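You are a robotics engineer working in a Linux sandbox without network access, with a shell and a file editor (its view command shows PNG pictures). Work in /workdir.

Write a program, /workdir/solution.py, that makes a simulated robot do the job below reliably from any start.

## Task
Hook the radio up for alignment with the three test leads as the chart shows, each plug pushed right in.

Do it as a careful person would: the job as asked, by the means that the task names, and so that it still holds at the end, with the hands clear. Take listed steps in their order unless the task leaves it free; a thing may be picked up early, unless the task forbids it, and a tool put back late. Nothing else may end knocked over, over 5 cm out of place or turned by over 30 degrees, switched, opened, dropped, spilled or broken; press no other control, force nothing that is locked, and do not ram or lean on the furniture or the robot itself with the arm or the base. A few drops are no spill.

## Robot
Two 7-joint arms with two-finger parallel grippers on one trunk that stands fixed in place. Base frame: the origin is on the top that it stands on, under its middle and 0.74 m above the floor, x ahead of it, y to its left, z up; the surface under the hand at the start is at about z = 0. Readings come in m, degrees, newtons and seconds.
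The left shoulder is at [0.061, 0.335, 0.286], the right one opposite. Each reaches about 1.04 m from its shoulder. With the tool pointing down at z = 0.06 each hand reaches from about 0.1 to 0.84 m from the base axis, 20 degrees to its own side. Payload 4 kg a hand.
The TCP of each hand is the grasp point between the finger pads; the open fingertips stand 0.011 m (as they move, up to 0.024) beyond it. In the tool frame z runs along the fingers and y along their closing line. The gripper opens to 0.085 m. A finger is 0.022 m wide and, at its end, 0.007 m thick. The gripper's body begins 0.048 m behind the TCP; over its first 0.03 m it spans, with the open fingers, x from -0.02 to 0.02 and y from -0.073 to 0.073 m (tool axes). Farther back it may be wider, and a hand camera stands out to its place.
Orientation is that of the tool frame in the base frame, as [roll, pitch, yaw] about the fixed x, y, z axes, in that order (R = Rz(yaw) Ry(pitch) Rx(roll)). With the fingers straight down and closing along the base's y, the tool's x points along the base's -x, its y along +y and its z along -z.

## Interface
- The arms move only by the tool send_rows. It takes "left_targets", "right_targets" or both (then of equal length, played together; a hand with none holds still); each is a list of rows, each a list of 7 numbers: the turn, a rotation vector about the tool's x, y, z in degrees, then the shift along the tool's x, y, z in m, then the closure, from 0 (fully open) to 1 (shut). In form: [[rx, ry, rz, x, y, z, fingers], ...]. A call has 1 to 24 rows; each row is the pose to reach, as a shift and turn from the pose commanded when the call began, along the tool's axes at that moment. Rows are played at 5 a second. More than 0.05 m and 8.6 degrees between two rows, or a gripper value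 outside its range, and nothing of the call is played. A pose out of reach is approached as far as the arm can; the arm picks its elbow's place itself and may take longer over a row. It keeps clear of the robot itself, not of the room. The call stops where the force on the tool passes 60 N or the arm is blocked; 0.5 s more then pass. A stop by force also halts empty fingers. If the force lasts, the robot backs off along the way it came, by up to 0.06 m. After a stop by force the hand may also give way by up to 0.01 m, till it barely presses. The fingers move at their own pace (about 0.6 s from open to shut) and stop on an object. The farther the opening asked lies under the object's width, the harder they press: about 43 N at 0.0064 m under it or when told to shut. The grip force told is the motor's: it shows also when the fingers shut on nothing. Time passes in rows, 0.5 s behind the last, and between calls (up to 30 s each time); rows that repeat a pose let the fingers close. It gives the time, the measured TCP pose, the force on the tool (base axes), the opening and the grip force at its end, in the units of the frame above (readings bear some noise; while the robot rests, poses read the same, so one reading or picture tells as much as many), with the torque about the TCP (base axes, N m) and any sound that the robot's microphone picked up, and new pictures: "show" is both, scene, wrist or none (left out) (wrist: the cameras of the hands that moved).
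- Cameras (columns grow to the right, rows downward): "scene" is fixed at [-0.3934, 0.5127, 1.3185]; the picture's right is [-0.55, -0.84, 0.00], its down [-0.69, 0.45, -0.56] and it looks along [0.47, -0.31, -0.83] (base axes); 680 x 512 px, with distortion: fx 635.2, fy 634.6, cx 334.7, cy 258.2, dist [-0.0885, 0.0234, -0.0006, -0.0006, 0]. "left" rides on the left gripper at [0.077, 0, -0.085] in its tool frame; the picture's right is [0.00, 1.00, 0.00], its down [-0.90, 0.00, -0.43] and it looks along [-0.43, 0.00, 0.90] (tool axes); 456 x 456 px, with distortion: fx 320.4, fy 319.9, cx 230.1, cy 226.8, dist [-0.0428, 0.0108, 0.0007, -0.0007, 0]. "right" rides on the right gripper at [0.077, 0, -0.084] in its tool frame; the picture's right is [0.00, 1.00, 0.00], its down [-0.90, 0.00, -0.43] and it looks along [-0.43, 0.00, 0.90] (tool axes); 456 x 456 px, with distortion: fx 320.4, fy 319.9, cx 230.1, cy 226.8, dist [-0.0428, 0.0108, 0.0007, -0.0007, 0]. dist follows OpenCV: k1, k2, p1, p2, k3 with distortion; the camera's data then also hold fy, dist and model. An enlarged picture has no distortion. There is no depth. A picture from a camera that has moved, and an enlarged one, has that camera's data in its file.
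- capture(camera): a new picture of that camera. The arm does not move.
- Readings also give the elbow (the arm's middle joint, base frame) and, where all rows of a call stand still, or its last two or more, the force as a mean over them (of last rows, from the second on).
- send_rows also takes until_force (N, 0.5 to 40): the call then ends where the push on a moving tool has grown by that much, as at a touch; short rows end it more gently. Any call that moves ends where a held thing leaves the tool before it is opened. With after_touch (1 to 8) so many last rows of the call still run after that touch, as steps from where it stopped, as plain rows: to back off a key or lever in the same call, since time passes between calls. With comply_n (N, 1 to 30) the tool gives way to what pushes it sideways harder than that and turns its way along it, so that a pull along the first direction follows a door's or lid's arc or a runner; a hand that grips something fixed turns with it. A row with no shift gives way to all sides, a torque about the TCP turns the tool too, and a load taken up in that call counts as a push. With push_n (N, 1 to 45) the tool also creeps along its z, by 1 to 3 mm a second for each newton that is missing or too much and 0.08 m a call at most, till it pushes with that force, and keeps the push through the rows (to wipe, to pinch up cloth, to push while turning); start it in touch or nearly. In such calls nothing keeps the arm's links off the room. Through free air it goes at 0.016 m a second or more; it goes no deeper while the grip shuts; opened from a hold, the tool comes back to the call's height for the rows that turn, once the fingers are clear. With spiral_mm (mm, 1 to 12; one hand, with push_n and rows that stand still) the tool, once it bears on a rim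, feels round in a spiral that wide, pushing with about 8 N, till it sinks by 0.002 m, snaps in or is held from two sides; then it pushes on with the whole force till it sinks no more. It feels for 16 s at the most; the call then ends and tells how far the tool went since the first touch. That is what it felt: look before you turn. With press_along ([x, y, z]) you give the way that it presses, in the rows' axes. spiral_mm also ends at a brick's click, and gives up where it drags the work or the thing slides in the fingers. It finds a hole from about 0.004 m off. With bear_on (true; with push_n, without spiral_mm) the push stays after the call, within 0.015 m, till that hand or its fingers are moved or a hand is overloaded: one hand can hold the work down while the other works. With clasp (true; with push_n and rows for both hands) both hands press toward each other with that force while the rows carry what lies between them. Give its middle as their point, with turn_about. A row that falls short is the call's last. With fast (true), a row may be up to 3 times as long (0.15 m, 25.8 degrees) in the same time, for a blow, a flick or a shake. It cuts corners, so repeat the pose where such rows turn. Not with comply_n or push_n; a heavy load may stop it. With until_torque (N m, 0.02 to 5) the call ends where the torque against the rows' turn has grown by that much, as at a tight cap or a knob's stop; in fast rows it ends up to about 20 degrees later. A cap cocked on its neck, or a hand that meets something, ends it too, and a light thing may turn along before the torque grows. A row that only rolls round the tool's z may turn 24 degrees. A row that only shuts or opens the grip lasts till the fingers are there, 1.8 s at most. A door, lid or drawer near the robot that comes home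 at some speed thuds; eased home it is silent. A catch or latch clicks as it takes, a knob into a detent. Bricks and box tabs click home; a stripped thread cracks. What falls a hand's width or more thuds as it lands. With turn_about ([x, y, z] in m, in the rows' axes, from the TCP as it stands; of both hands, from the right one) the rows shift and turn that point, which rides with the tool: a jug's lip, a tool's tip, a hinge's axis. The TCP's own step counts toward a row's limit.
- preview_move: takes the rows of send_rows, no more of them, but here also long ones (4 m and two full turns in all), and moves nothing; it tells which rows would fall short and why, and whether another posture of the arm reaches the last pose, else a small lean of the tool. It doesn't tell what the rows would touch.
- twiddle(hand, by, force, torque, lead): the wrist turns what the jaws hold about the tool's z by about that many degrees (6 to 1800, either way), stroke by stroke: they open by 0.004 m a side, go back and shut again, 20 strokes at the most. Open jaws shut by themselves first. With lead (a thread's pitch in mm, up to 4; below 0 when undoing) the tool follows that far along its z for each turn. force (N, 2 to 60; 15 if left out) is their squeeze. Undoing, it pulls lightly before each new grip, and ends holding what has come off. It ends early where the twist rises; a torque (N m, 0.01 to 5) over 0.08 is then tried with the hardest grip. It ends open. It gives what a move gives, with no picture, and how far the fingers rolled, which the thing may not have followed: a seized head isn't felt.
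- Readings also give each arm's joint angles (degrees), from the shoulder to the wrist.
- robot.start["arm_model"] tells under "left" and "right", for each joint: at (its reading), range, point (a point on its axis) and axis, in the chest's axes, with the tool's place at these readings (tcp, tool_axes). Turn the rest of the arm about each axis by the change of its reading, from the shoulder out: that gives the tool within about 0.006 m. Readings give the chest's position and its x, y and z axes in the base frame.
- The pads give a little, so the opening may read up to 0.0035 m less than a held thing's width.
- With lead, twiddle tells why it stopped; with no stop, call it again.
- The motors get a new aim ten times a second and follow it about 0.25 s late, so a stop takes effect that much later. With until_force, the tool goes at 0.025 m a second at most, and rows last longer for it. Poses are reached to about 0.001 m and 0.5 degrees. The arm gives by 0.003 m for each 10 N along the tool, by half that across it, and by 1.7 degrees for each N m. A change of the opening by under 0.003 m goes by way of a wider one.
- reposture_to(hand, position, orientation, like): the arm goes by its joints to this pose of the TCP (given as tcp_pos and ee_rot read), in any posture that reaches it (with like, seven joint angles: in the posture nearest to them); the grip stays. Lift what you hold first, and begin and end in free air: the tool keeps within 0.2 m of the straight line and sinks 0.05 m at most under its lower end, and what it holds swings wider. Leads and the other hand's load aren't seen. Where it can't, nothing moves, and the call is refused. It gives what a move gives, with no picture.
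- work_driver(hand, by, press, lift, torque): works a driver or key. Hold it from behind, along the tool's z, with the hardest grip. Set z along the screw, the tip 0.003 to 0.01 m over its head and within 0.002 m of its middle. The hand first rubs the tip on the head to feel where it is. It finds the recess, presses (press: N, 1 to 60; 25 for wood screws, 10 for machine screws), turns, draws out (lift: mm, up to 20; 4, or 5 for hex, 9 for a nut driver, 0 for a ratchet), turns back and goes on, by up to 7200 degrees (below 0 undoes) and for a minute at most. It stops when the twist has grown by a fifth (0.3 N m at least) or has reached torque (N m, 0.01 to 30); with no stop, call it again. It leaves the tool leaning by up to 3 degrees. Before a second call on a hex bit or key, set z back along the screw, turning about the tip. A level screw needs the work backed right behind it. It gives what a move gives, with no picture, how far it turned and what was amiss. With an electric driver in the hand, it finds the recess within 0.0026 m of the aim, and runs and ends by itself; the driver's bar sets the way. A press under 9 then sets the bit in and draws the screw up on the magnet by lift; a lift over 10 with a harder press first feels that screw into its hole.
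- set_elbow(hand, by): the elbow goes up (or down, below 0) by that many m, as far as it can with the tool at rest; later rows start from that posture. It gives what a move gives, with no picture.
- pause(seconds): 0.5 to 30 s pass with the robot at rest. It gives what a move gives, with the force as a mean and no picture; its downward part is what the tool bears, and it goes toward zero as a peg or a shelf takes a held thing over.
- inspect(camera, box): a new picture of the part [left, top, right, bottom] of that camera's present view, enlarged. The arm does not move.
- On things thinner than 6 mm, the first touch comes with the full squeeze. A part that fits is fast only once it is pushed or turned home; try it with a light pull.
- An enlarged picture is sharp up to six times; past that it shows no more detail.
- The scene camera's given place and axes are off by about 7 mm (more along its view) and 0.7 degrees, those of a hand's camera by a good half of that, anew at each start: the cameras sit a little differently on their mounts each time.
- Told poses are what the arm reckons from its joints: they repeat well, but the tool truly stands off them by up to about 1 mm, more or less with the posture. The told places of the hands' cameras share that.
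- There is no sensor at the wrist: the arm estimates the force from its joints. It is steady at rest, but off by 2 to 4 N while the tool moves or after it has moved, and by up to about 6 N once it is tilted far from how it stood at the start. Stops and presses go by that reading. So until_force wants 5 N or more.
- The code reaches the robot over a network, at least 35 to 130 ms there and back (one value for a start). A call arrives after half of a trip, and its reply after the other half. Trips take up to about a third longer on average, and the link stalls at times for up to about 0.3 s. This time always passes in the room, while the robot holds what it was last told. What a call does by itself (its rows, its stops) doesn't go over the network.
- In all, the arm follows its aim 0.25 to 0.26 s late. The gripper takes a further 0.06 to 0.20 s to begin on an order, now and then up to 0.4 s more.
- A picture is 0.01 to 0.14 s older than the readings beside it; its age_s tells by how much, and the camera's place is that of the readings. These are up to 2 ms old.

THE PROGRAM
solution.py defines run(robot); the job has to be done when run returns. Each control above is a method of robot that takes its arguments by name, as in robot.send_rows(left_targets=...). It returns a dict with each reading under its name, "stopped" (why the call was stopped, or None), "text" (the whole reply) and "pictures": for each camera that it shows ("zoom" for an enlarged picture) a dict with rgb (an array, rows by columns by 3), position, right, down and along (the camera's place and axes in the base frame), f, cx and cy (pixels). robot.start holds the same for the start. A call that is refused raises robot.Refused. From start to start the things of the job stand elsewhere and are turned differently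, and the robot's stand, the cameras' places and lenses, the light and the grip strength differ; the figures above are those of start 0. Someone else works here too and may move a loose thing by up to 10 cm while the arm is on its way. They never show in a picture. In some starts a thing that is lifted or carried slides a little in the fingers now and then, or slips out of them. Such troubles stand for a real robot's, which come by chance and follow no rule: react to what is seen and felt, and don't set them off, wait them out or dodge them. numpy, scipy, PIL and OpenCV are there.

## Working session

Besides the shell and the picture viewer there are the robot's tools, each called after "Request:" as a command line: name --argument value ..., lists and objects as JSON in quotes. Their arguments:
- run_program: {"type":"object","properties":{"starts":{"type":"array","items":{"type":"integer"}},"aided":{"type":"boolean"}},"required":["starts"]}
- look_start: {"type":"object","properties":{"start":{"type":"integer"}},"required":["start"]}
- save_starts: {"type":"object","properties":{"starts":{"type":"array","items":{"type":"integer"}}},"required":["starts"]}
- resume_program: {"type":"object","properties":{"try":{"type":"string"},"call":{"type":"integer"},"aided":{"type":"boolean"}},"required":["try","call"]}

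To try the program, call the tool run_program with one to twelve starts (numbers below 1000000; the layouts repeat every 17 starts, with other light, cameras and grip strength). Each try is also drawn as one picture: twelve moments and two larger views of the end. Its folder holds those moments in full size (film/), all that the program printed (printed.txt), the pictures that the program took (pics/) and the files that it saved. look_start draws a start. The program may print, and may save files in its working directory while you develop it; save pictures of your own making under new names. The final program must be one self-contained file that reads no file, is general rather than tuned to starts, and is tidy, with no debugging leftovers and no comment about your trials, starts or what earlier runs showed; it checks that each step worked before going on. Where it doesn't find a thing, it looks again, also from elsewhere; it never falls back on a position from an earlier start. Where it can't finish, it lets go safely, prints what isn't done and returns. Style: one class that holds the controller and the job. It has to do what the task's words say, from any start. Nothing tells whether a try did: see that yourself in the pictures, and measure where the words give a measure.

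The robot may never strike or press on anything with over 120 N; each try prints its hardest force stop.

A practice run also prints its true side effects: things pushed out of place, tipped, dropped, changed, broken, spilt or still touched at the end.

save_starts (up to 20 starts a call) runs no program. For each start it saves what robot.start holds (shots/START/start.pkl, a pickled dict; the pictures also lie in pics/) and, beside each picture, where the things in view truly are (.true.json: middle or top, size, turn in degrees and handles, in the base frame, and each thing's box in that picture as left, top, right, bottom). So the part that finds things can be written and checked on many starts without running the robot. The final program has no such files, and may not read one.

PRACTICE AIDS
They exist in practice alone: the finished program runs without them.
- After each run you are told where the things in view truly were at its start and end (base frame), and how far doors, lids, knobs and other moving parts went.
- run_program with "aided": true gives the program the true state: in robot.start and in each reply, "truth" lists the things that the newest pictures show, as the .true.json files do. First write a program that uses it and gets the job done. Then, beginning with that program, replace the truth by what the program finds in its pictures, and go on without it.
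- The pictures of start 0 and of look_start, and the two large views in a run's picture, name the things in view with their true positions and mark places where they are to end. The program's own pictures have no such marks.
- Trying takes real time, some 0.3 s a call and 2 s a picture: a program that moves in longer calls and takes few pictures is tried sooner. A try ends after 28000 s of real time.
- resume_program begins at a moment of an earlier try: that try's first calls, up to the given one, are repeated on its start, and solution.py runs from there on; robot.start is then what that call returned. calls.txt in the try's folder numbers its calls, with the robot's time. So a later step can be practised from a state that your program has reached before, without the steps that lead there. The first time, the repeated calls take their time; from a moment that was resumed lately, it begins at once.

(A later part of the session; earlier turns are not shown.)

```bash
cd /workdir; ls; ls dev; wc -l dev/p*.py dev/debug.py solution.py; cat dev/build.sh; cat dev/brief.sh; ls runs
```

```text
dev
pics
runs
shots
solution.py
start0
aided.py
all.sh
b_board.png
base.py
brief.sh
build.sh
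c_board.png
debug.py
e1.py
e2.py
e3.py
e4.py
e5.py
e5h.py
e6.py
ed.py
layouts.txt
lib.py
m0.png
m1.png
m2.png
mock.py
mock0.py
mont.py
ortho.py
p1_head.py
p2_room.py
p3_vis.py
p4_ctrl.py
p4_old.py
p5_see.py
p6_job.py
p6_old.py
pk.py
quiet.py
rod.py
t.py
t2.py
t3.py
tile.py
v.png
x1.py
   140 dev/p1_head.py
    81 dev/p2_room.py
   382 dev/p3_vis.py
   282 dev/p4_ctrl.py
   256 dev/p4_old.py
   161 dev/p5_see.py
   357 dev/p6_job.py
   204 dev/p6_old.py
     8 dev/pk.py
    67 dev/debug.py
  1470 solution.py
  3408 total
#!/bin/bash
cd /workdir/dev; cat p1_head.py p2_room.py p3_vis.py p4_ctrl.py p5_see.py p6_job.py "$@" > ../solution.py; python3 -m pyflakes ../solution.py 2>/dev/null; python3 -c "import ast;ast.parse(open('/workdir/solution.py').read())"; wc -l ../solution.py
for d in "$@"; do echo "== $d"; grep -E "^  #|Setback|Stopped|refused|push|^wall|^   ! " $d/log.txt | grep -v "None snap" | sed -E 's/ q \[.*\] w/ w/; s/ cpu [0-9.]*$//' | cut -c1-170; done
002_start1
003_start0
004_start0
005_start0
006_start0
007_start0
008_start0
009_start0
010_start0
011_start0
012_start0
012_start11
012_start3
013_start11
014_start11
015_start11
016_start11
017_start28
```

```bash
cd /workdir/dev; cat p1_head.py p2_room.py
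```

```text
"""Hooks the radio up for alignment with the three test leads.

For each lead, one hand takes a plug off the bench with a slanted grip and lifts it until the other plug hangs
free. The other hand takes that one in the air. Each hand then sets its plug over its socket by sight and pushes it
in until it snaps home. Lengths are in m, and angles in degrees unless they are rotation vectors.
"""
from collections import namedtuple
from contextlib import suppress
from functools import lru_cache
from itertools import product

import cv2
import numpy as np
from scipy.spatial.transform import Rotation, Slerp

HANDS = ("left", "right")
OTHER = {"left": "right", "right": "left"}
SIDE = {"left": 1.0, "right": -1.0}
AHEAD, LEFT, UP = np.eye(3)

JOINT_MARGIN = 5.0
WOUND_WRIST = 45.0  # past this roll, the wrist has too little room left for the turns of plugging in
FINGERTIP = 0.024
FULL_OPENING = 0.085
PLUG_OPENING = 0.034

# Instruments: place along the board (to the left), width and paint.
INSTRUMENTS = {"generator": (0.2675, 0.15, (60, 110, 140)), "radio": (0.0875, 0.18, (230, 218, 175)),
               "meter": (-0.1075, 0.18, (150, 150, 153)), "speaker": (-0.2775, 0.13, (135, 75, 45))}
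# Sockets: their instrument, and their place to the left of its middle.
SOCKETS = {"AF OUT": ("generator", 0.0375), "RF OUT": ("generator", -0.0375),
           "AERIAL": ("radio", 0.06), "PICK-UP": ("radio", 0.0), "SPEAKER": ("radio", -0.06),
           "3 OHM": ("meter", 0.06), "15 OHM": ("meter", 0.0), "OUT": ("meter", -0.06), "IN": ("speaker", 0.0)}
# What the chart shows: for each lead, the socket at its left end and at its right end.
CHART = {"red": {"left": "RF OUT", "right": "AERIAL"}, "yellow": {"left": "SPEAKER", "right": "15 OHM"},
         "blue": {"left": "OUT", "right": "IN"}}
PANEL_HEIGHT, PANEL_DEPTH, SOCKET_ROW, SOCKET_RADIUS = 0.068, 0.13, -0.04, 0.011
CHART_WIDTH, CHART_LENGTH, CHART_LEAN = 0.42, 0.305, 30.0
WHITE, BLACK = (230, 228, 222), (55, 55, 57)

BODY_WIDTH, BODY_LENGTH, BOOT_LENGTH = 0.014, 0.032, 0.010
PIN_LENGTH = {"red": 0.0095, "yellow": 0.030, "blue": 0.030}
PIN_RADIUS = {"red": 0.00275, "yellow": 0.0032, "blue": 0.0032}
LEAD_PAINT = {"red": (215, 45, 40), "yellow": (235, 195, 40), "blue": (35, 70, 205)}
HUES = {"red": (1.0, 13.0), "yellow": (47.0, 20.0), "blue": (232.0, 17.0)}
SLANTS, STEEP_SLANTS = (30, 35, 40, 45), (60, 75, 90, 110, 130)
GRIP_DOUBT = (0.004, 0.0007, 0.004, 0.015, 0.15, 0.03)
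LYING_DOUBT = (0.0001, 0.01, 0.01, 0.2, 0.003, 0.05)
FREE_DOUBT = (0.015, 0.015, 0.015, 0.1, 0.1, 0.3)
LEAD_SPAN = 0.26
HANG_HEIGHT, HANG_DROP = 0.53, 0.335

Plug = namedtuple("Plug", "centre top across along")
View = namedtuple("View", "rgb position axes focal centre")
Sight = namedtuple("Sight", "view shade outline")
Goal = namedtuple("Goal", "position axes cost then wound_cost", defaults=(0.0, (), 0.0))


class Setback(Exception):
    """A step did not work out."""


class Shortfall(Setback):
    """An arm did not get to a pose, though nothing stopped it."""


def unit(v):
    v = np.asarray(v, float)
    return v / np.maximum(np.linalg.norm(v, axis=-1, keepdims=True), 1e-12)


def norm(v):
    return np.linalg.norm(v, axis=-1)


def turn(rotvec):
    """Rotation matrix of a rotation vector in radians."""
    return Rotation.from_rotvec(rotvec).as_matrix()


def heading(degrees):
    """Level unit vector that is turned by that much from straight ahead."""
    return np.array([np.cos(np.radians(degrees)), np.sin(np.radians(degrees)), 0.0])


def slanted_axes(along, side, slant):
    """Tool axes for a plug that points `along`, with the hand `slant` degrees off its axis toward `side`."""
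    side = unit(side - along * (side @ along))
    s, c = np.sin(np.radians(slant)), np.cos(np.radians(slant))
    z, x = along * c - side * s, along * s + side * c
    return np.column_stack([x, np.cross(z, x), z])


# ---------------------------------------------------------------- arm model

def arm_frames(arm, q):
    """TCP, tool axes, joint places and joint axes for rows of joint angles."""
    q = np.atleast_2d(q)
    angle = np.radians(q - arm["at"])[:, :, None, None]
    steps = np.eye(3) + np.sin(angle) * arm["cross"] + (1 - np.cos(angle)) * (arm["cross"] @ arm["cross"])
    axes = np.broadcast_to(np.eye(3), (len(q), 3, 3))
    place = np.broadcast_to(arm["point"][0], (len(q), 3))
    places, pivots = [], []
    for i in range(7):
        places.append(place)
        pivots.append(axes @ arm["axis"][i])
        axes = axes @ steps[:, i]
        place = place + axes @ (arm["point"][i + 1] - arm["point"][i])
    return place, axes @ arm["tool"], np.stack(places, 1), np.stack(pivots, 1)


def arm_solve(arm, position, axes, q, rounds=40):
    """Joint angles near each row of q that reach the pose, and which rows got there."""
    q = np.array(np.atleast_2d(q), float)
    for _ in range(rounds):
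        tcp, tool, places, pivots = arm_frames(arm, q)
        twist = Rotation.from_matrix(axes @ tool.transpose(0, 2, 1)).as_rotvec()
        error = np.hstack([position - tcp, 0.3 * twist])
        reached = norm(error) < 2e-4
        if reached.all():
            break
        jt = np.concatenate([np.cross(pivots, tcp[:, None] - places), 0.3 * pivots], 2)
        pull = np.linalg.solve(jt.transpose(0, 2, 1) @ jt + 1e-4 * np.eye(6), error[..., None])
        step = np.degrees(jt @ pull)[..., 0]
        q += step * np.minimum(1, 25 / (np.abs(step).max(1, keepdims=True) + 1e-9))
    return q, reached


def joint_room(arm, q):
    """Degrees that are left to the nearest joint limit."""
    return np.minimum(q - arm["range"][:, 0], arm["range"][:, 1] - q).min(-1)


def read_arm(start, hand):
    model = start["arm_model"][hand]
    axis = unit(model["axis"])
    u, _, vt = np.linalg.svd(np.array(model["tool_axes"]).T)
    return {"at": np.array(model["at"]), "range": np.array(model["range"]), "axis": axis, "tool": u @ vt,
            "point": np.vstack([model["point"], model["tcp"]]) + start["chest position"],
            "cross": np.cross(np.eye(3), axis[:, None])}


def arm_postures(arm, position, axes, near, rng, seeds):
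    """Postures for each of several poses: the joint angles, and the pose that each row reaches."""
    which = np.repeat(np.arange(len(position)), seeds)
    q = rng.uniform(arm["range"][:, 0], arm["range"][:, 1], (len(which), 7))
    q[::seeds] = near
    q, reached = arm_solve(arm, position[which], axes[which], q, 30)
    q, which = q[reached], which[reached]
    if not len(q):
        return q, which
    q = np.vstack([q, q * [1, -1, 1, 1, 1, 1, 1] + [180, 0, 180, 0, 0, 0, 0]])
    q = np.vstack([q, q * [1, 1, 1, 1, 1, -1, 1] + [0, 0, 0, 0, 180, 0, 180]])
    which = np.tile(which, 4)
    q, reached = arm_solve(arm, position[which], axes[which], q, 5)
    q = (q + 180) % 360 - 180
    reached &= (joint_room(arm, q) > JOINT_MARGIN) & (np.abs(q[:, [2, 4]]) < 120).all(1) & (q[:, 5] > 0)
    return q[reached], which[reached]


def arm_follow(arm, q, positions, axes):
    """Postures that the arm takes along paths of poses (paths by steps), and which paths it can follow."""
    q = np.broadcast_to(q, (len(positions), 7))
    limit = np.minimum(JOINT_MARGIN, joint_room(arm, q) - 1)
    track, followed = [], np.ones(len(q), bool)
    for k in range(positions.shape[1]):
        after, reached = arm_solve(arm, positions[:, k], axes[:, k], q, 4)
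        followed &= reached & (np.abs(after - q).max(1) < 20) & (joint_room(arm, after) > limit)
        track.append(after)
        q = after
    return np.stack(track, 1), followed


def tool_balls(opening):
    """Balls (x, y, z, radius) in the tool frame that cover wrist, cameras, gripper and fingers."""
    half = opening / 2
    reach = FINGERTIP - 0.013 * (opening / FULL_OPENING) ** 2
    balls = [(0, 0, z, 0.05) for z in (-0.26, -0.22, -0.18, -0.145)]
    balls += [(0, 0, -0.112, 0.047), (0.083, 0, -0.098, 0.027), (0.055, 0, -0.152, 0.03)]
    for s in (-1, 1):
        balls += [(0.055, s * 0.03, -0.152, 0.03), (0, s * 0.02, -0.078, 0.028), (0, s * 0.05, -0.075, 0.027),
                  (0, s * (0.03 + half / 2), -0.045, 0.025), (0, s * (half + 0.012), reach - 0.045, 0.017),
                  (0, s * (half + 0.006), reach - 0.024, 0.012)]
        balls += [(x, s * (half + 0.004), reach - 0.004, 0.004) for x in (-0.007, 0.007)]
    return np.array(balls)


def arm_balls(arm, q, tool):
    """Centres and radii of balls that cover the arm: 5 of the column, 6 upper arm, 6 forearm, then the tool."""
    tcp, axes, places, _ = arm_frames(arm, q)
    shoulder, elbow, wrist = places[:, 1:2], places[:, 3:4], places[:, 5:6]
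    share = np.linspace(0, 1, 7)[1:, None]
    column = shoulder - UP * np.linspace(0.25, 0, 5)[:, None]
    centres = np.concatenate([column, shoulder + share * (elbow - shoulder), elbow + share * (wrist - elbow),
                              tcp[:, None] + tool[:, :3] @ axes.transpose(0, 2, 1)], 1)
    radii = np.r_[[0.055] * 4, 0.07, [0.06] * 5, 0.075, [0.055] * 5, 0.06, tool[:, 3]]
    return centres.astype(np.float32), radii.astype(np.float32)


def ball_gap(centres, radii, other_centres, other_radii):
    """Least gap between two sets of balls, for each posture."""
    squared = ((centres ** 2).sum(-1)[..., None] + (other_centres ** 2).sum(-1)[..., None, :]
               - 2 * centres @ np.swapaxes(other_centres, -1, -2))
    return ((np.sqrt(np.maximum(squared, 0)) - other_radii).min(-1) - radii).min(-1)


def box(low, high, origin=np.zeros(3), axes=np.eye(3)):
    """A box between two corners of a frame, as its middle, axes and half sizes."""
    low, high = np.array(low, float), np.array(high, float)
    return origin + axes @ (low + high) / 2, axes, np.abs(high - low) / 2


def box_distance(points, boxes):
    """Distance of points from the nearest box; below zero inside."""
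    flat = np.ascontiguousarray(np.reshape(points, (-1, 3)).T, np.float32)
    nearest = np.full(flat.shape[1], np.inf, np.float32)
    for middle, axes, half in boxes:
        out = np.abs(np.float32(axes.T) @ flat - np.float32(axes.T @ middle)[:, None]) - np.float32(half)[:, None]
        distance = np.sqrt((np.maximum(out, 0) ** 2).sum(0)) + np.minimum(out.max(0), 0)
        nearest = np.minimum(nearest, distance)
    return nearest.reshape(np.shape(points)[:-1])
```

```bash
cd /workdir/dev; cat p3_vis.py
```

```text
def place_frame(place):
    """Origin and axes of a place (x, y, turn) on the bench."""
    return np.array([place[0], place[1], 0.0]), turn(UP * np.radians(place[2]))


def placed(place, points):
    origin, axes = place_frame(place)
    return origin + points @ axes.T


def chart_frame(place):
    """Origin (middle of the lower edge) and axes of the leaning chart."""
    origin, axes = place_frame(place)
    return origin, axes @ turn(LEFT * np.radians(CHART_LEAN))


def plug_axes(plug):
    return np.column_stack(plug[1:])


def carried(plug, origin, axes):
    """A plug that is given in a frame, in the frame that holds that one."""
    return Plug(origin + axes @ plug.centre, *(axes @ plug_axes(plug)).T)


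def moved(plug, change):
    """The plug after a shift and a turn, both in its own axes."""
    return carried(Plug(change[:3], *turn(change[3:6]).T), plug.centre, plug_axes(plug))


def plug_at(centre, along, roll=0.0):
    """A plug with a flat on top, or rolled from that about its axis."""
    return Plug(centre, *(slanted_axes(along, UP + 1e-3 * AHEAD, 0) @ turn(UP * np.radians(roll))).T)


def grip_place(slant, depth):
    """Middle of the plug's body in the tool frame, its axis `depth` inside the foremost corner of the pads."""
    s, c = np.sin(np.radians(slant)), np.cos(np.radians(slant))
    corner = np.array([-0.011 * np.clip((90 - slant) / 25, -1, 1), 0, FINGERTIP])
    return corner + depth * np.array([c, 0, -s]) + 0.003 * np.array([s, 0, c])


def grip_slant(grip):
    return np.degrees(np.arctan2(grip.along[0], grip.along[2]))


# ---------------------------------------------------------------- pictures

def picture_axes(picture):
    return np.column_stack([picture["right"], picture["down"], picture["along"]])


def project(view, points):
    local = (points - view.position) @ view.axes
    return view.centre + view.focal * local[..., :2] / np.maximum(local[..., 2:], 1e-3)


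def sight_line(view, pixel):
    return unit(view.axes @ np.r_[(pixel - view.centre) / view.focal, 1])


def scale_at(view, point):
    """Pixels for each metre at that point."""
    return view.focal / max((point - view.position) @ view.axes[:, 2], 0.03)


def sample(image, pixels):
    """Values of a picture at rows of pixels; NaN outside it."""
    return cv2.remap(image, np.float32(pixels), None, cv2.INTER_LINEAR, borderValue=(np.nan,) * 3)


def tint(view, colour):
    """How much each pixel has the lead's colour, from 0 to 1."""
    hue, saturation, value = cv2.split(cv2.cvtColor(cv2.GaussianBlur(view.rgb, (0, 0), 0.9), cv2.COLOR_RGB2HSV))
    middle, spread = HUES[colour]
    off = ((hue - middle + 180) % 360 - 180) / spread
    return np.clip((saturation * value / (value + 8) - 0.2) / 0.6, 0, 1) / (1 + off ** 4)


def gloom(view):
    """How dark and grey each pixel is, as sockets and fingers are."""
    _, saturation, value = cv2.split(cv2.cvtColor(cv2.GaussianBlur(view.rgb, (0, 0), 0.9), cv2.COLOR_RGB2HSV))
    return -np.log(value + 8) - saturation * value / (value + 8)


def grid(*ranges):
    return np.stack(np.meshgrid(*ranges, indexing="ij"), -1).reshape(-1, len(ranges))


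def around(reach, step):
    return np.arange(-reach, reach + step / 2, step)


def ring(radius, count, height=0.0):
    angles = (np.arange(count) + 0.5) * 2 * np.pi / count
    return np.column_stack([radius * np.cos(angles), radius * np.sin(angles), np.full(count, height)])


def outline(view, corners, part=slice(None), count=80):
    """Points round the outline of a convex part, as weights of the corners, and their normals in the picture."""
    pixels, one = project(view, corners[part]), np.eye(len(corners))[part]
    hull = cv2.convexHull(np.float32(pixels), returnPoints=False).ravel()
    sides = pixels[np.roll(hull, -1)] - pixels[hull]
    way = np.r_[0, np.cumsum(norm(sides) + 1e-6)]
    share, side = np.modf(np.interp((np.arange(count) + 0.5) / count * way[-1], way, np.arange(len(way))))
    side = side.astype(int)
    weights = (1 - share[:, None]) * one[hull[side]] + share[:, None] * one[np.roll(hull, -1)[side]]
    return weights, unit(sides[side, ::-1] * [1, -1])


@lru_cache
def plug_corners(colour):
    """Corners of a plug's eight-sided body (32), boot (16) and pin (16). The pin points along z."""
    radius, half, pin = BODY_WIDTH / 2 / np.cos(np.pi / 8), BODY_LENGTH / 2, PIN_RADIUS[colour]
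    rings = [(radius - 0.0004, half), (radius, half - 0.0004), (radius, 0.001 - half), (radius - 0.001, -half),
             (0.0045, -half), (0.0032, -half - BOOT_LENGTH), (pin, half), (pin, half + PIN_LENGTH[colour])]
    return np.vstack([ring(size, 8, height) for size, height in rings])


def plug_outline(view, corners):
    """Outline of what shows of a plug's colour: its body, less the boot or the pin where that stands in front."""
    body = outline(view, corners, slice(32))
    rear, front = corners[32:40].mean(0), corners[48:56].mean(0)
    level = (view.position - rear) @ unit(front - rear)
    if 0 < level < BODY_LENGTH:
        return body
    cover = outline(view, corners, slice(32, 48) if level <= 0 else slice(48, 64), 40)
    on_body, on_cover = project(view, body[0] @ corners), project(view, cover[0] @ corners)
    free = ((on_body[:, None] - on_cover) * cover[1]).sum(2).max(1) > 0
    over = ((on_cover[:, None] - on_body) * body[1]).sum(2).max(1) < 0
    return np.vstack([body[0][free], cover[0][over]]), np.vstack([body[1][free], -cover[1][over]])


def plug_creases(view, corners):
    """Points on the long edges between the faces of a plug that are in view, with normals to their darker side."""
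    front, rear, one = corners[8:16], corners[16:24], np.eye(len(corners))
    facing = np.argsort(-unit(front - front.mean(0)) @ (view.position - front.mean(0)))[:2]
    share = np.linspace(0.1, 0.9, 14)[:, None, None]
    weights = (1 - share) * one[8 + facing] + share * one[16 + facing]
    normals = unit((project(view, front) - project(view, rear))[facing, ::-1] * [1, -1])
    pixels, step = project(view, weights @ corners), 0.0015 * scale_at(view, corners[0]) * normals
    fall = np.nansum(sample(view.rgb, pixels - step) - sample(view.rgb, pixels + step), (0, 2))
    return np.vstack(weights), np.tile(normals * np.where(fall < 0, -1, 1)[:, None], (len(share), 1))


def plug_sights(view, colour):
    return [Sight(view, tint(view, colour), plug_outline),
            Sight(view, 1.5 * np.log(cv2.GaussianBlur(view.rgb.sum(2), (0, 0), 0.9) + 20), plug_creases)]


def outline_scores(sight, corners, shifts, slack=0.0008):
    """For each shift of a body, the share of its outline across which the shade falls off."""
    weights, normals = sight.outline(sight.view, corners)
    pixels = project(sight.view, weights @ corners + shifts[:, None])
    step = slack * scale_at(sight.view, corners[0]) * normals
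    fall = sample(sight.shade, pixels - step) - sample(sight.shade, pixels + step)
    return np.clip(np.nan_to_num(fall) / 0.3, -1, 1).mean(1)


def trace(sight, corners, reach):
    """Edges of the shade within `reach` pixels of a body's outline: weights, normals, and pixels (NaN for none)."""
    weights, normals = sight.outline(sight.view, corners)
    pixels = project(sight.view, weights @ corners)
    steps = np.arange(-int(reach) - 2, int(reach) + 3)
    profile = sample(sight.shade, pixels[:, None] + steps[:, None] * normals[:, None])
    fall = np.nan_to_num(profile[:, :-4] - profile[:, 4:]) * (1 - 0.4 * (steps[2:-2] / reach) ** 2)
    pixels = pixels + steps[2:-2][fall.argmax(1), None] * normals
    colours = sample(sight.view.rgb, pixels[:, None] + np.linspace(-3, 3, 13)[:, None] * normals[:, None])
    colours -= colours[:, -1:]
    inside = (colours * colours[:, :1]).sum(2) / ((colours[:, :1] ** 2).sum(2) + 1e-6)
    fine = inside.sum(1) / 2 - 3.25
    fine[(fall.max(1) < 0.1) | (np.abs(fine) > 2.5)] = np.nan
    return weights, normals, pixels + fine[:, None] * normals


def fit_outlines(sights, bodies, doubt, reach, first=None):
    """Fits numbers so that the outlines of bodies lie on edges.

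    `bodies` gives for these numbers the corners of one body for each sight. The numbers are zero to within their
    doubt, and the edges are within `reach` at first. Returns the numbers and, for each sight, the share of the
    outline that lies on an edge.
    """
    def misses(numbers):
        return [np.nan_to_num(((project(sight.view, weights @ corners) - pixels) * normals).sum(1), nan=99.0)
                for sight, corners, (weights, normals, pixels) in zip(sights, bodies(numbers * doubt), edges)]

    doubt = np.asarray(doubt, float)
    numbers = np.zeros(len(doubt)) if first is None else first / doubt
    for share in (1, 1, 0.6, 0.4, 0.2, 0.1, 0, 0):
        shapes = bodies(numbers * doubt)
        reaches = [3 + share * reach * scale_at(sight.view, corners[0]) for sight, corners in zip(sights, shapes)]
        edges = list(map(trace, sights, shapes, reaches))
        slack = np.concatenate([np.full(len(edge[0]), pixels / 4) for edge, pixels in zip(edges, reaches)])
        miss, step = np.concatenate(misses(numbers)), np.zeros(len(doubt))
        slopes = np.array([np.concatenate(misses(numbers + 0.01 * one)) - miss for one in np.eye(len(doubt))]) / 0.01
        for _ in range(5):
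            weighted = slopes / (slack * (1 + ((miss + step @ slopes) / (2 * slack)) ** 2)) ** 2
            step = -np.linalg.solve(weighted @ slopes.T + np.eye(len(doubt)), weighted @ miss + numbers)
        numbers = numbers + step
    return numbers * doubt, np.array([np.exp(-(miss / 1.2) ** 2).mean() for miss in misses(numbers)])


def see_fingers(view, tcp, axes):
    """How far off their true place (tool axes) the wide open fingertips appear; None if they are not seen well."""
    edge = np.array([(-10.7, 0, -35), (-10.7, 0, -3.3), (-9.7, 0, -1), (-7.4, 0, 0), (7.4, 0, 0), (9.7, 0, -1),
                     (9.7, 6, -1)]) / 1000 + [0, FULL_OPENING / 2, 0.011]
    fingers, sight = [tcp + (edge * [1, side, 1]) @ axes.T for side in (-1, 1)], Sight(view, gloom(view), outline)
    shifts = grid(around(0.011, 0.001), around(0.011, 0.001), around(0.021, 0.0015)) @ view.axes.T
    first = shifts[sum(outline_scores(sight, finger, shifts) for finger in fingers).argmax()]
    shift, shares = fit_outlines([sight] * 2, lambda shift: fingers + shift, [0.005] * 3, 0.0005, first)
    return shift @ axes if shares.min() > 0.35 else None


def socket_corners(mouth):
    return mouth + ring(SOCKET_RADIUS, 40)


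def see_socket(view, mouth, reach):
    """Where on the panel the socket near `mouth` appears; None if it is not seen well."""
    sight, shifts = Sight(view, gloom(view), outline), grid(around(reach, 0.001), around(reach, 0.001), [0.0])
    corners = socket_corners(mouth)
    first = shifts[outline_scores(sight, corners, shifts).argmax()]
    shift, shares = fit_outlines([sight], lambda shift: [corners + shift], [0.01, 0.01, 0.001], 0.001, first)
    return mouth + shift if shares[0] > 0.3 else None


def panel_patches(name, shift=0.0):
    """Coloured patches (middle, half sizes, colour) of an instrument's panel, `shift` to the left."""
    _, width, paint = INSTRUMENTS[name]
    patches = [(0, 0, PANEL_DEPTH / 2, width / 2, paint)]
    patches += [(SOCKET_ROW, y, 0.0098, 0.0098, BLACK) for owner, y in SOCKETS.values() if owner == name]
    if name == "speaker":
        patches += [(0.018, 0, 0.022, 0.022, BLACK)]
    else:
        patches += [(0.024, 0.017, 0.02, 0.042, WHITE), (0.025, 0.031 - width / 2, 0.011, 0.011, BLACK)]
    return [((x, y + shift, PANEL_HEIGHT), (a, b, 0), colour) for x, y, a, b, colour in patches]


def chart_patches():
    """Coloured patches of the chart, in its own frame."""
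    patches = [(0, CHART_LENGTH / 2, CHART_WIDTH / 2, CHART_LENGTH / 2, WHITE)]
    for height, (colour, ends) in zip((0.23, 0.165, 0.1), CHART.items()):
        patches += [(0, height - 0.009, 0.064, 0.005, LEAD_PAINT[colour])]
        patches += [(0.131 * SIDE[end], height, 0.067, 0.028, INSTRUMENTS[SOCKETS[name][0]][2])
                    for end, name in ends.items()]
    return [((0, y, z), (0, a, b), colour) for y, z, a, b, colour in patches]


def tone(rgb):
    """Colours on a scale on which the light only adds, and on which hue counts for more than brightness."""
    logs = np.log(np.float32(rgb) + 25)
    return logs - 0.6 * logs.mean(-1, keepdims=True)


def likeness(views, points, colours, places, blur):
    """For each place (x, y, turn) of the points, how well they match their colours, and the share of them in view."""
    spun = np.exp(1j * np.radians(places[:, 2:])) * (points[:, 0] + 1j * points[:, 1])
    points = np.stack(np.broadcast_arrays(places[:, :1] + spun.real, places[:, 1:2] + spun.imag, points[:, 2]), -1)
    total, count = 0.0, 1e-9
    for view in views:
        soft = cv2.GaussianBlur(tone(view.rgb), (0, 0), blur * view.focal / norm(points.mean((0, 1)) - view.position))
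        down, right = (np.indices(soft.shape[:2]) - view.centre[::-1, None, None]) / view.focal
        soft[(down > 0.53) | ((down > 0.1) & (np.abs(right) > 0.29))] = np.nan  # the gripper's part of the picture
        seen = sample(soft, project(view, points))
        there = np.isfinite(seen)
        number = there.sum(1, keepdims=True)
        a, b = [np.where(there, values, np.float32(0)) for values in (seen, tone(colours))]
        a, b = [(values - values.sum(1, keepdims=True) / np.float32(number + 1e-6)) * there for values in (a, b)]
        match = (a * b).sum((1, 2)) / np.sqrt((a * a).sum((1, 2)) * (b * b).sum((1, 2)) + 0.1)
        total, count = total + match * number[:, 0, 0], count + number[:, 0, 0]
    return total / count, count / len(colours)


def locate(views, patches, place, reach, lean=0.0):
    """The place (x, y, turn) within reach of the given one at which the patches show, and their likeness there."""
    middles, halves, paints = map(np.array, zip(*patches))
    points = np.random.default_rng(0).uniform((middles - halves).min(0), (middles + halves).max(0), (1500, 3))
    inside = (np.abs(points[:, None] - middles) < halves + 1e-6).all(2)
    colours = paints[::-1][inside[:, ::-1].argmax(1)][inside.any(1)]
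    points = points[inside.any(1)] @ turn(LEFT * np.radians(lean)).T
    for step, count in ((0.015, 200), (0.005, 600), (0.0015, 1500)):
        steps = step * np.array([1, 1, 200])
        places = place + grid(*map(around, reach, steps))
        match, share = likeness(views, points[:count], colours[:count], places, step / 2.5)
        best = np.argmax(match * share / (share + 0.15))
        place, reach = places[best], steps * 4 / 3
    return place, match[best] * min(1.0, share[best] / 0.5)


def plug_body(colour, plug, change=np.zeros(6)):
    """Corners of a plug after a small change of its pose."""
    plug = moved(plug, change)
    return plug.centre + plug_corners(colour) @ plug_axes(plug).T


def blobs(view, colour, distance):
    """Pixels in the middle of patches of the lead's colour that are as thick as a plug, the most marked first."""
    shrink = min(1.0, 1000 * distance / view.focal)
    shade = cv2.resize(tint(view, colour), None, fx=shrink, fy=shrink, interpolation=cv2.INTER_AREA)
    scale = shrink * view.focal / distance
    thin, wide = [cv2.getStructuringElement(cv2.MORPH_ELLIPSE, (int(size * scale) | 1,) * 2) for size in (0.0085, 0.04)]
    thick = cv2.morphologyEx(shade, cv2.MORPH_OPEN, thin) - cv2.morphologyEx(shade, cv2.MORPH_OPEN, wide)
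    found = []
    for level in (0.6, 0.45, 0.33, 0.22, 0.15):
        _, labels, sizes, middles = cv2.connectedComponentsWithStats(np.uint8(thick > level))
        areas = sizes[:, 4] / (scale ** 2 * BODY_WIDTH * BODY_LENGTH)
        taken = {0, *(labels[int(y), int(x)] for x, y in found)}
        found += [middles[k] for k in np.argsort(np.abs(areas - 1)) if k not in taken and 0.25 < areas[k] < 3.5]
    return [(middle + 0.5) / shrink - 0.5 for middle in found]


def boot_sign(sight, plug):
    """Above zero where the black boot and the cable show behind the plug rather than in front of it."""
    steps = BODY_LENGTH / 2 + np.array([0.004, 0.006, 0.008, 0.013, 0.015, 0.017])
    pixels = project(sight.view, plug.centre + np.outer([-1, 1], steps)[..., None] * plug.along)
    signs = np.hstack([-0.5 * np.log(sample(sight.view.rgb, pixels[:, :3]).max(2) + 8),
                       sample(sight.shade, pixels[:, 3:])])
    return np.nan_to_num(signs[0] - signs[1]).sum() / 3


def see_plug(view, colour, guesses, doubt):
    """The plug that fits the view best among those near the guesses, and how well it fits (0 to 1)."""
    sights, tried, fits = plug_sights(view, colour), [], []
    shifts = grid(around(0.012, 0.002), around(0.012, 0.002), [0.0])
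    if doubt is not LYING_DOUBT:
        shifts = shifts @ view.axes.T
    for guess in guesses:
        scores = outline_scores(sights[0], plug_body(colour, guess), shifts, 0.002)
        guess = guess._replace(centre=guess.centre + shifts[scores.argmax()])
        tried.append((scores.max() + 0.3 * np.tanh(2 * boot_sign(sights[0], guess)), guess))
    for _, guess in sorted(tried, key=lambda entry: -entry[0])[:6]:
        change, _ = fit_outlines(sights[:1], lambda change: [plug_body(colour, guess, change)], doubt, 0.003)
        change, shares = fit_outlines(sights, lambda change: [plug_body(colour, guess, change)] * 2, doubt, 0.0015,
                                      change)
        plug = moved(guess, change)
        fits.append((plug, shares @ [0.75, 0.25] * (boot_sign(sights[0], plug) > 0.1)))
    return max(fits, key=lambda fit: fit[1])


def gripped_outline(view, corners):
    """A plug's outline without the stretches along the pads, which mirror its colour."""
    weights, normals = plug_outline(view, corners)
    _, across, along = (weights @ plug_corners("red")).T
    free = (np.abs(across) < 0.0065) | (along > 0.009)
    return weights[free], normals[free]


def gripped_sights(view, colour):
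    body, creases = plug_sights(view, colour)
    return [body._replace(outline=gripped_outline), creases]


def see_gripped(view, colour, plug):
    """The plug between the fingers, which may have slid and swivelled from where it was, and how well it fits."""
    sights, fits = gripped_sights(view, colour), []
    shifts = grid(around(0.008, 0.004), around(0.001, 0.0005), around(0.012, 0.0005))
    for swivel in (0.0, -0.2, 0.2, -0.45, 0.45):
        corners = plug_body(colour, plug, np.array([0, 0, 0, 0, swivel, 0]))
        scores = outline_scores(sights[0], corners, shifts @ plug_axes(plug).T) - 4 * norm(shifts)
        change, shares = fit_outlines(sights, lambda change: [plug_body(colour, plug, change)] * 2, GRIP_DOUBT, 0.0015,
                                      np.r_[shifts[scores.argmax()], 0, swivel, 0])
        fits.append((moved(plug, change), shares @ [0.7, 0.3] - 0.1 * abs(change[4])))
    return max(fits, key=lambda fit: fit[1])


def see_over_socket(own, side, colour, plug, mouth):
    """Refines a gripped plug and the socket under it with a view from the side, whose own place is less sure."""
    def bodies(numbers):
        shapes = [plug_body(colour, plug, numbers)] * 2 + [socket_corners(mouth + numbers[6:9])]
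        return shapes + [corners + numbers[9:] for corners in shapes]

    sights = [*gripped_sights(own, colour), Sight(own, gloom(own), outline),
              *gripped_sights(side, colour), Sight(side, gloom(side), outline)]
    shifts = grid(around(0.009, 0.0005), around(0.009, 0.0005), [0.0]) @ side.axes.T
    shift = shifts[np.argmax(outline_scores(sights[5], socket_corners(mouth), shifts) - 25 * norm(shifts))]
    slides = np.outer(around(0.008, 0.0005), unit(plug.centre - own.position))
    slide = slides[np.argmax(outline_scores(sights[3], plug_body(colour, plug) + shift, slides) - 15 * norm(slides))]
    numbers, shares = fit_outlines(sights, bodies, [*GRIP_DOUBT, 0.003, 0.003, 0.001, 0.003, 0.003, 0.003], 0.002,
                                   np.r_[slide @ plug_axes(plug), np.zeros(6), shift])
    return (moved(plug, numbers), mouth + numbers[6:9]) if shares[3] > 0.2 else (plug, mouth)
```

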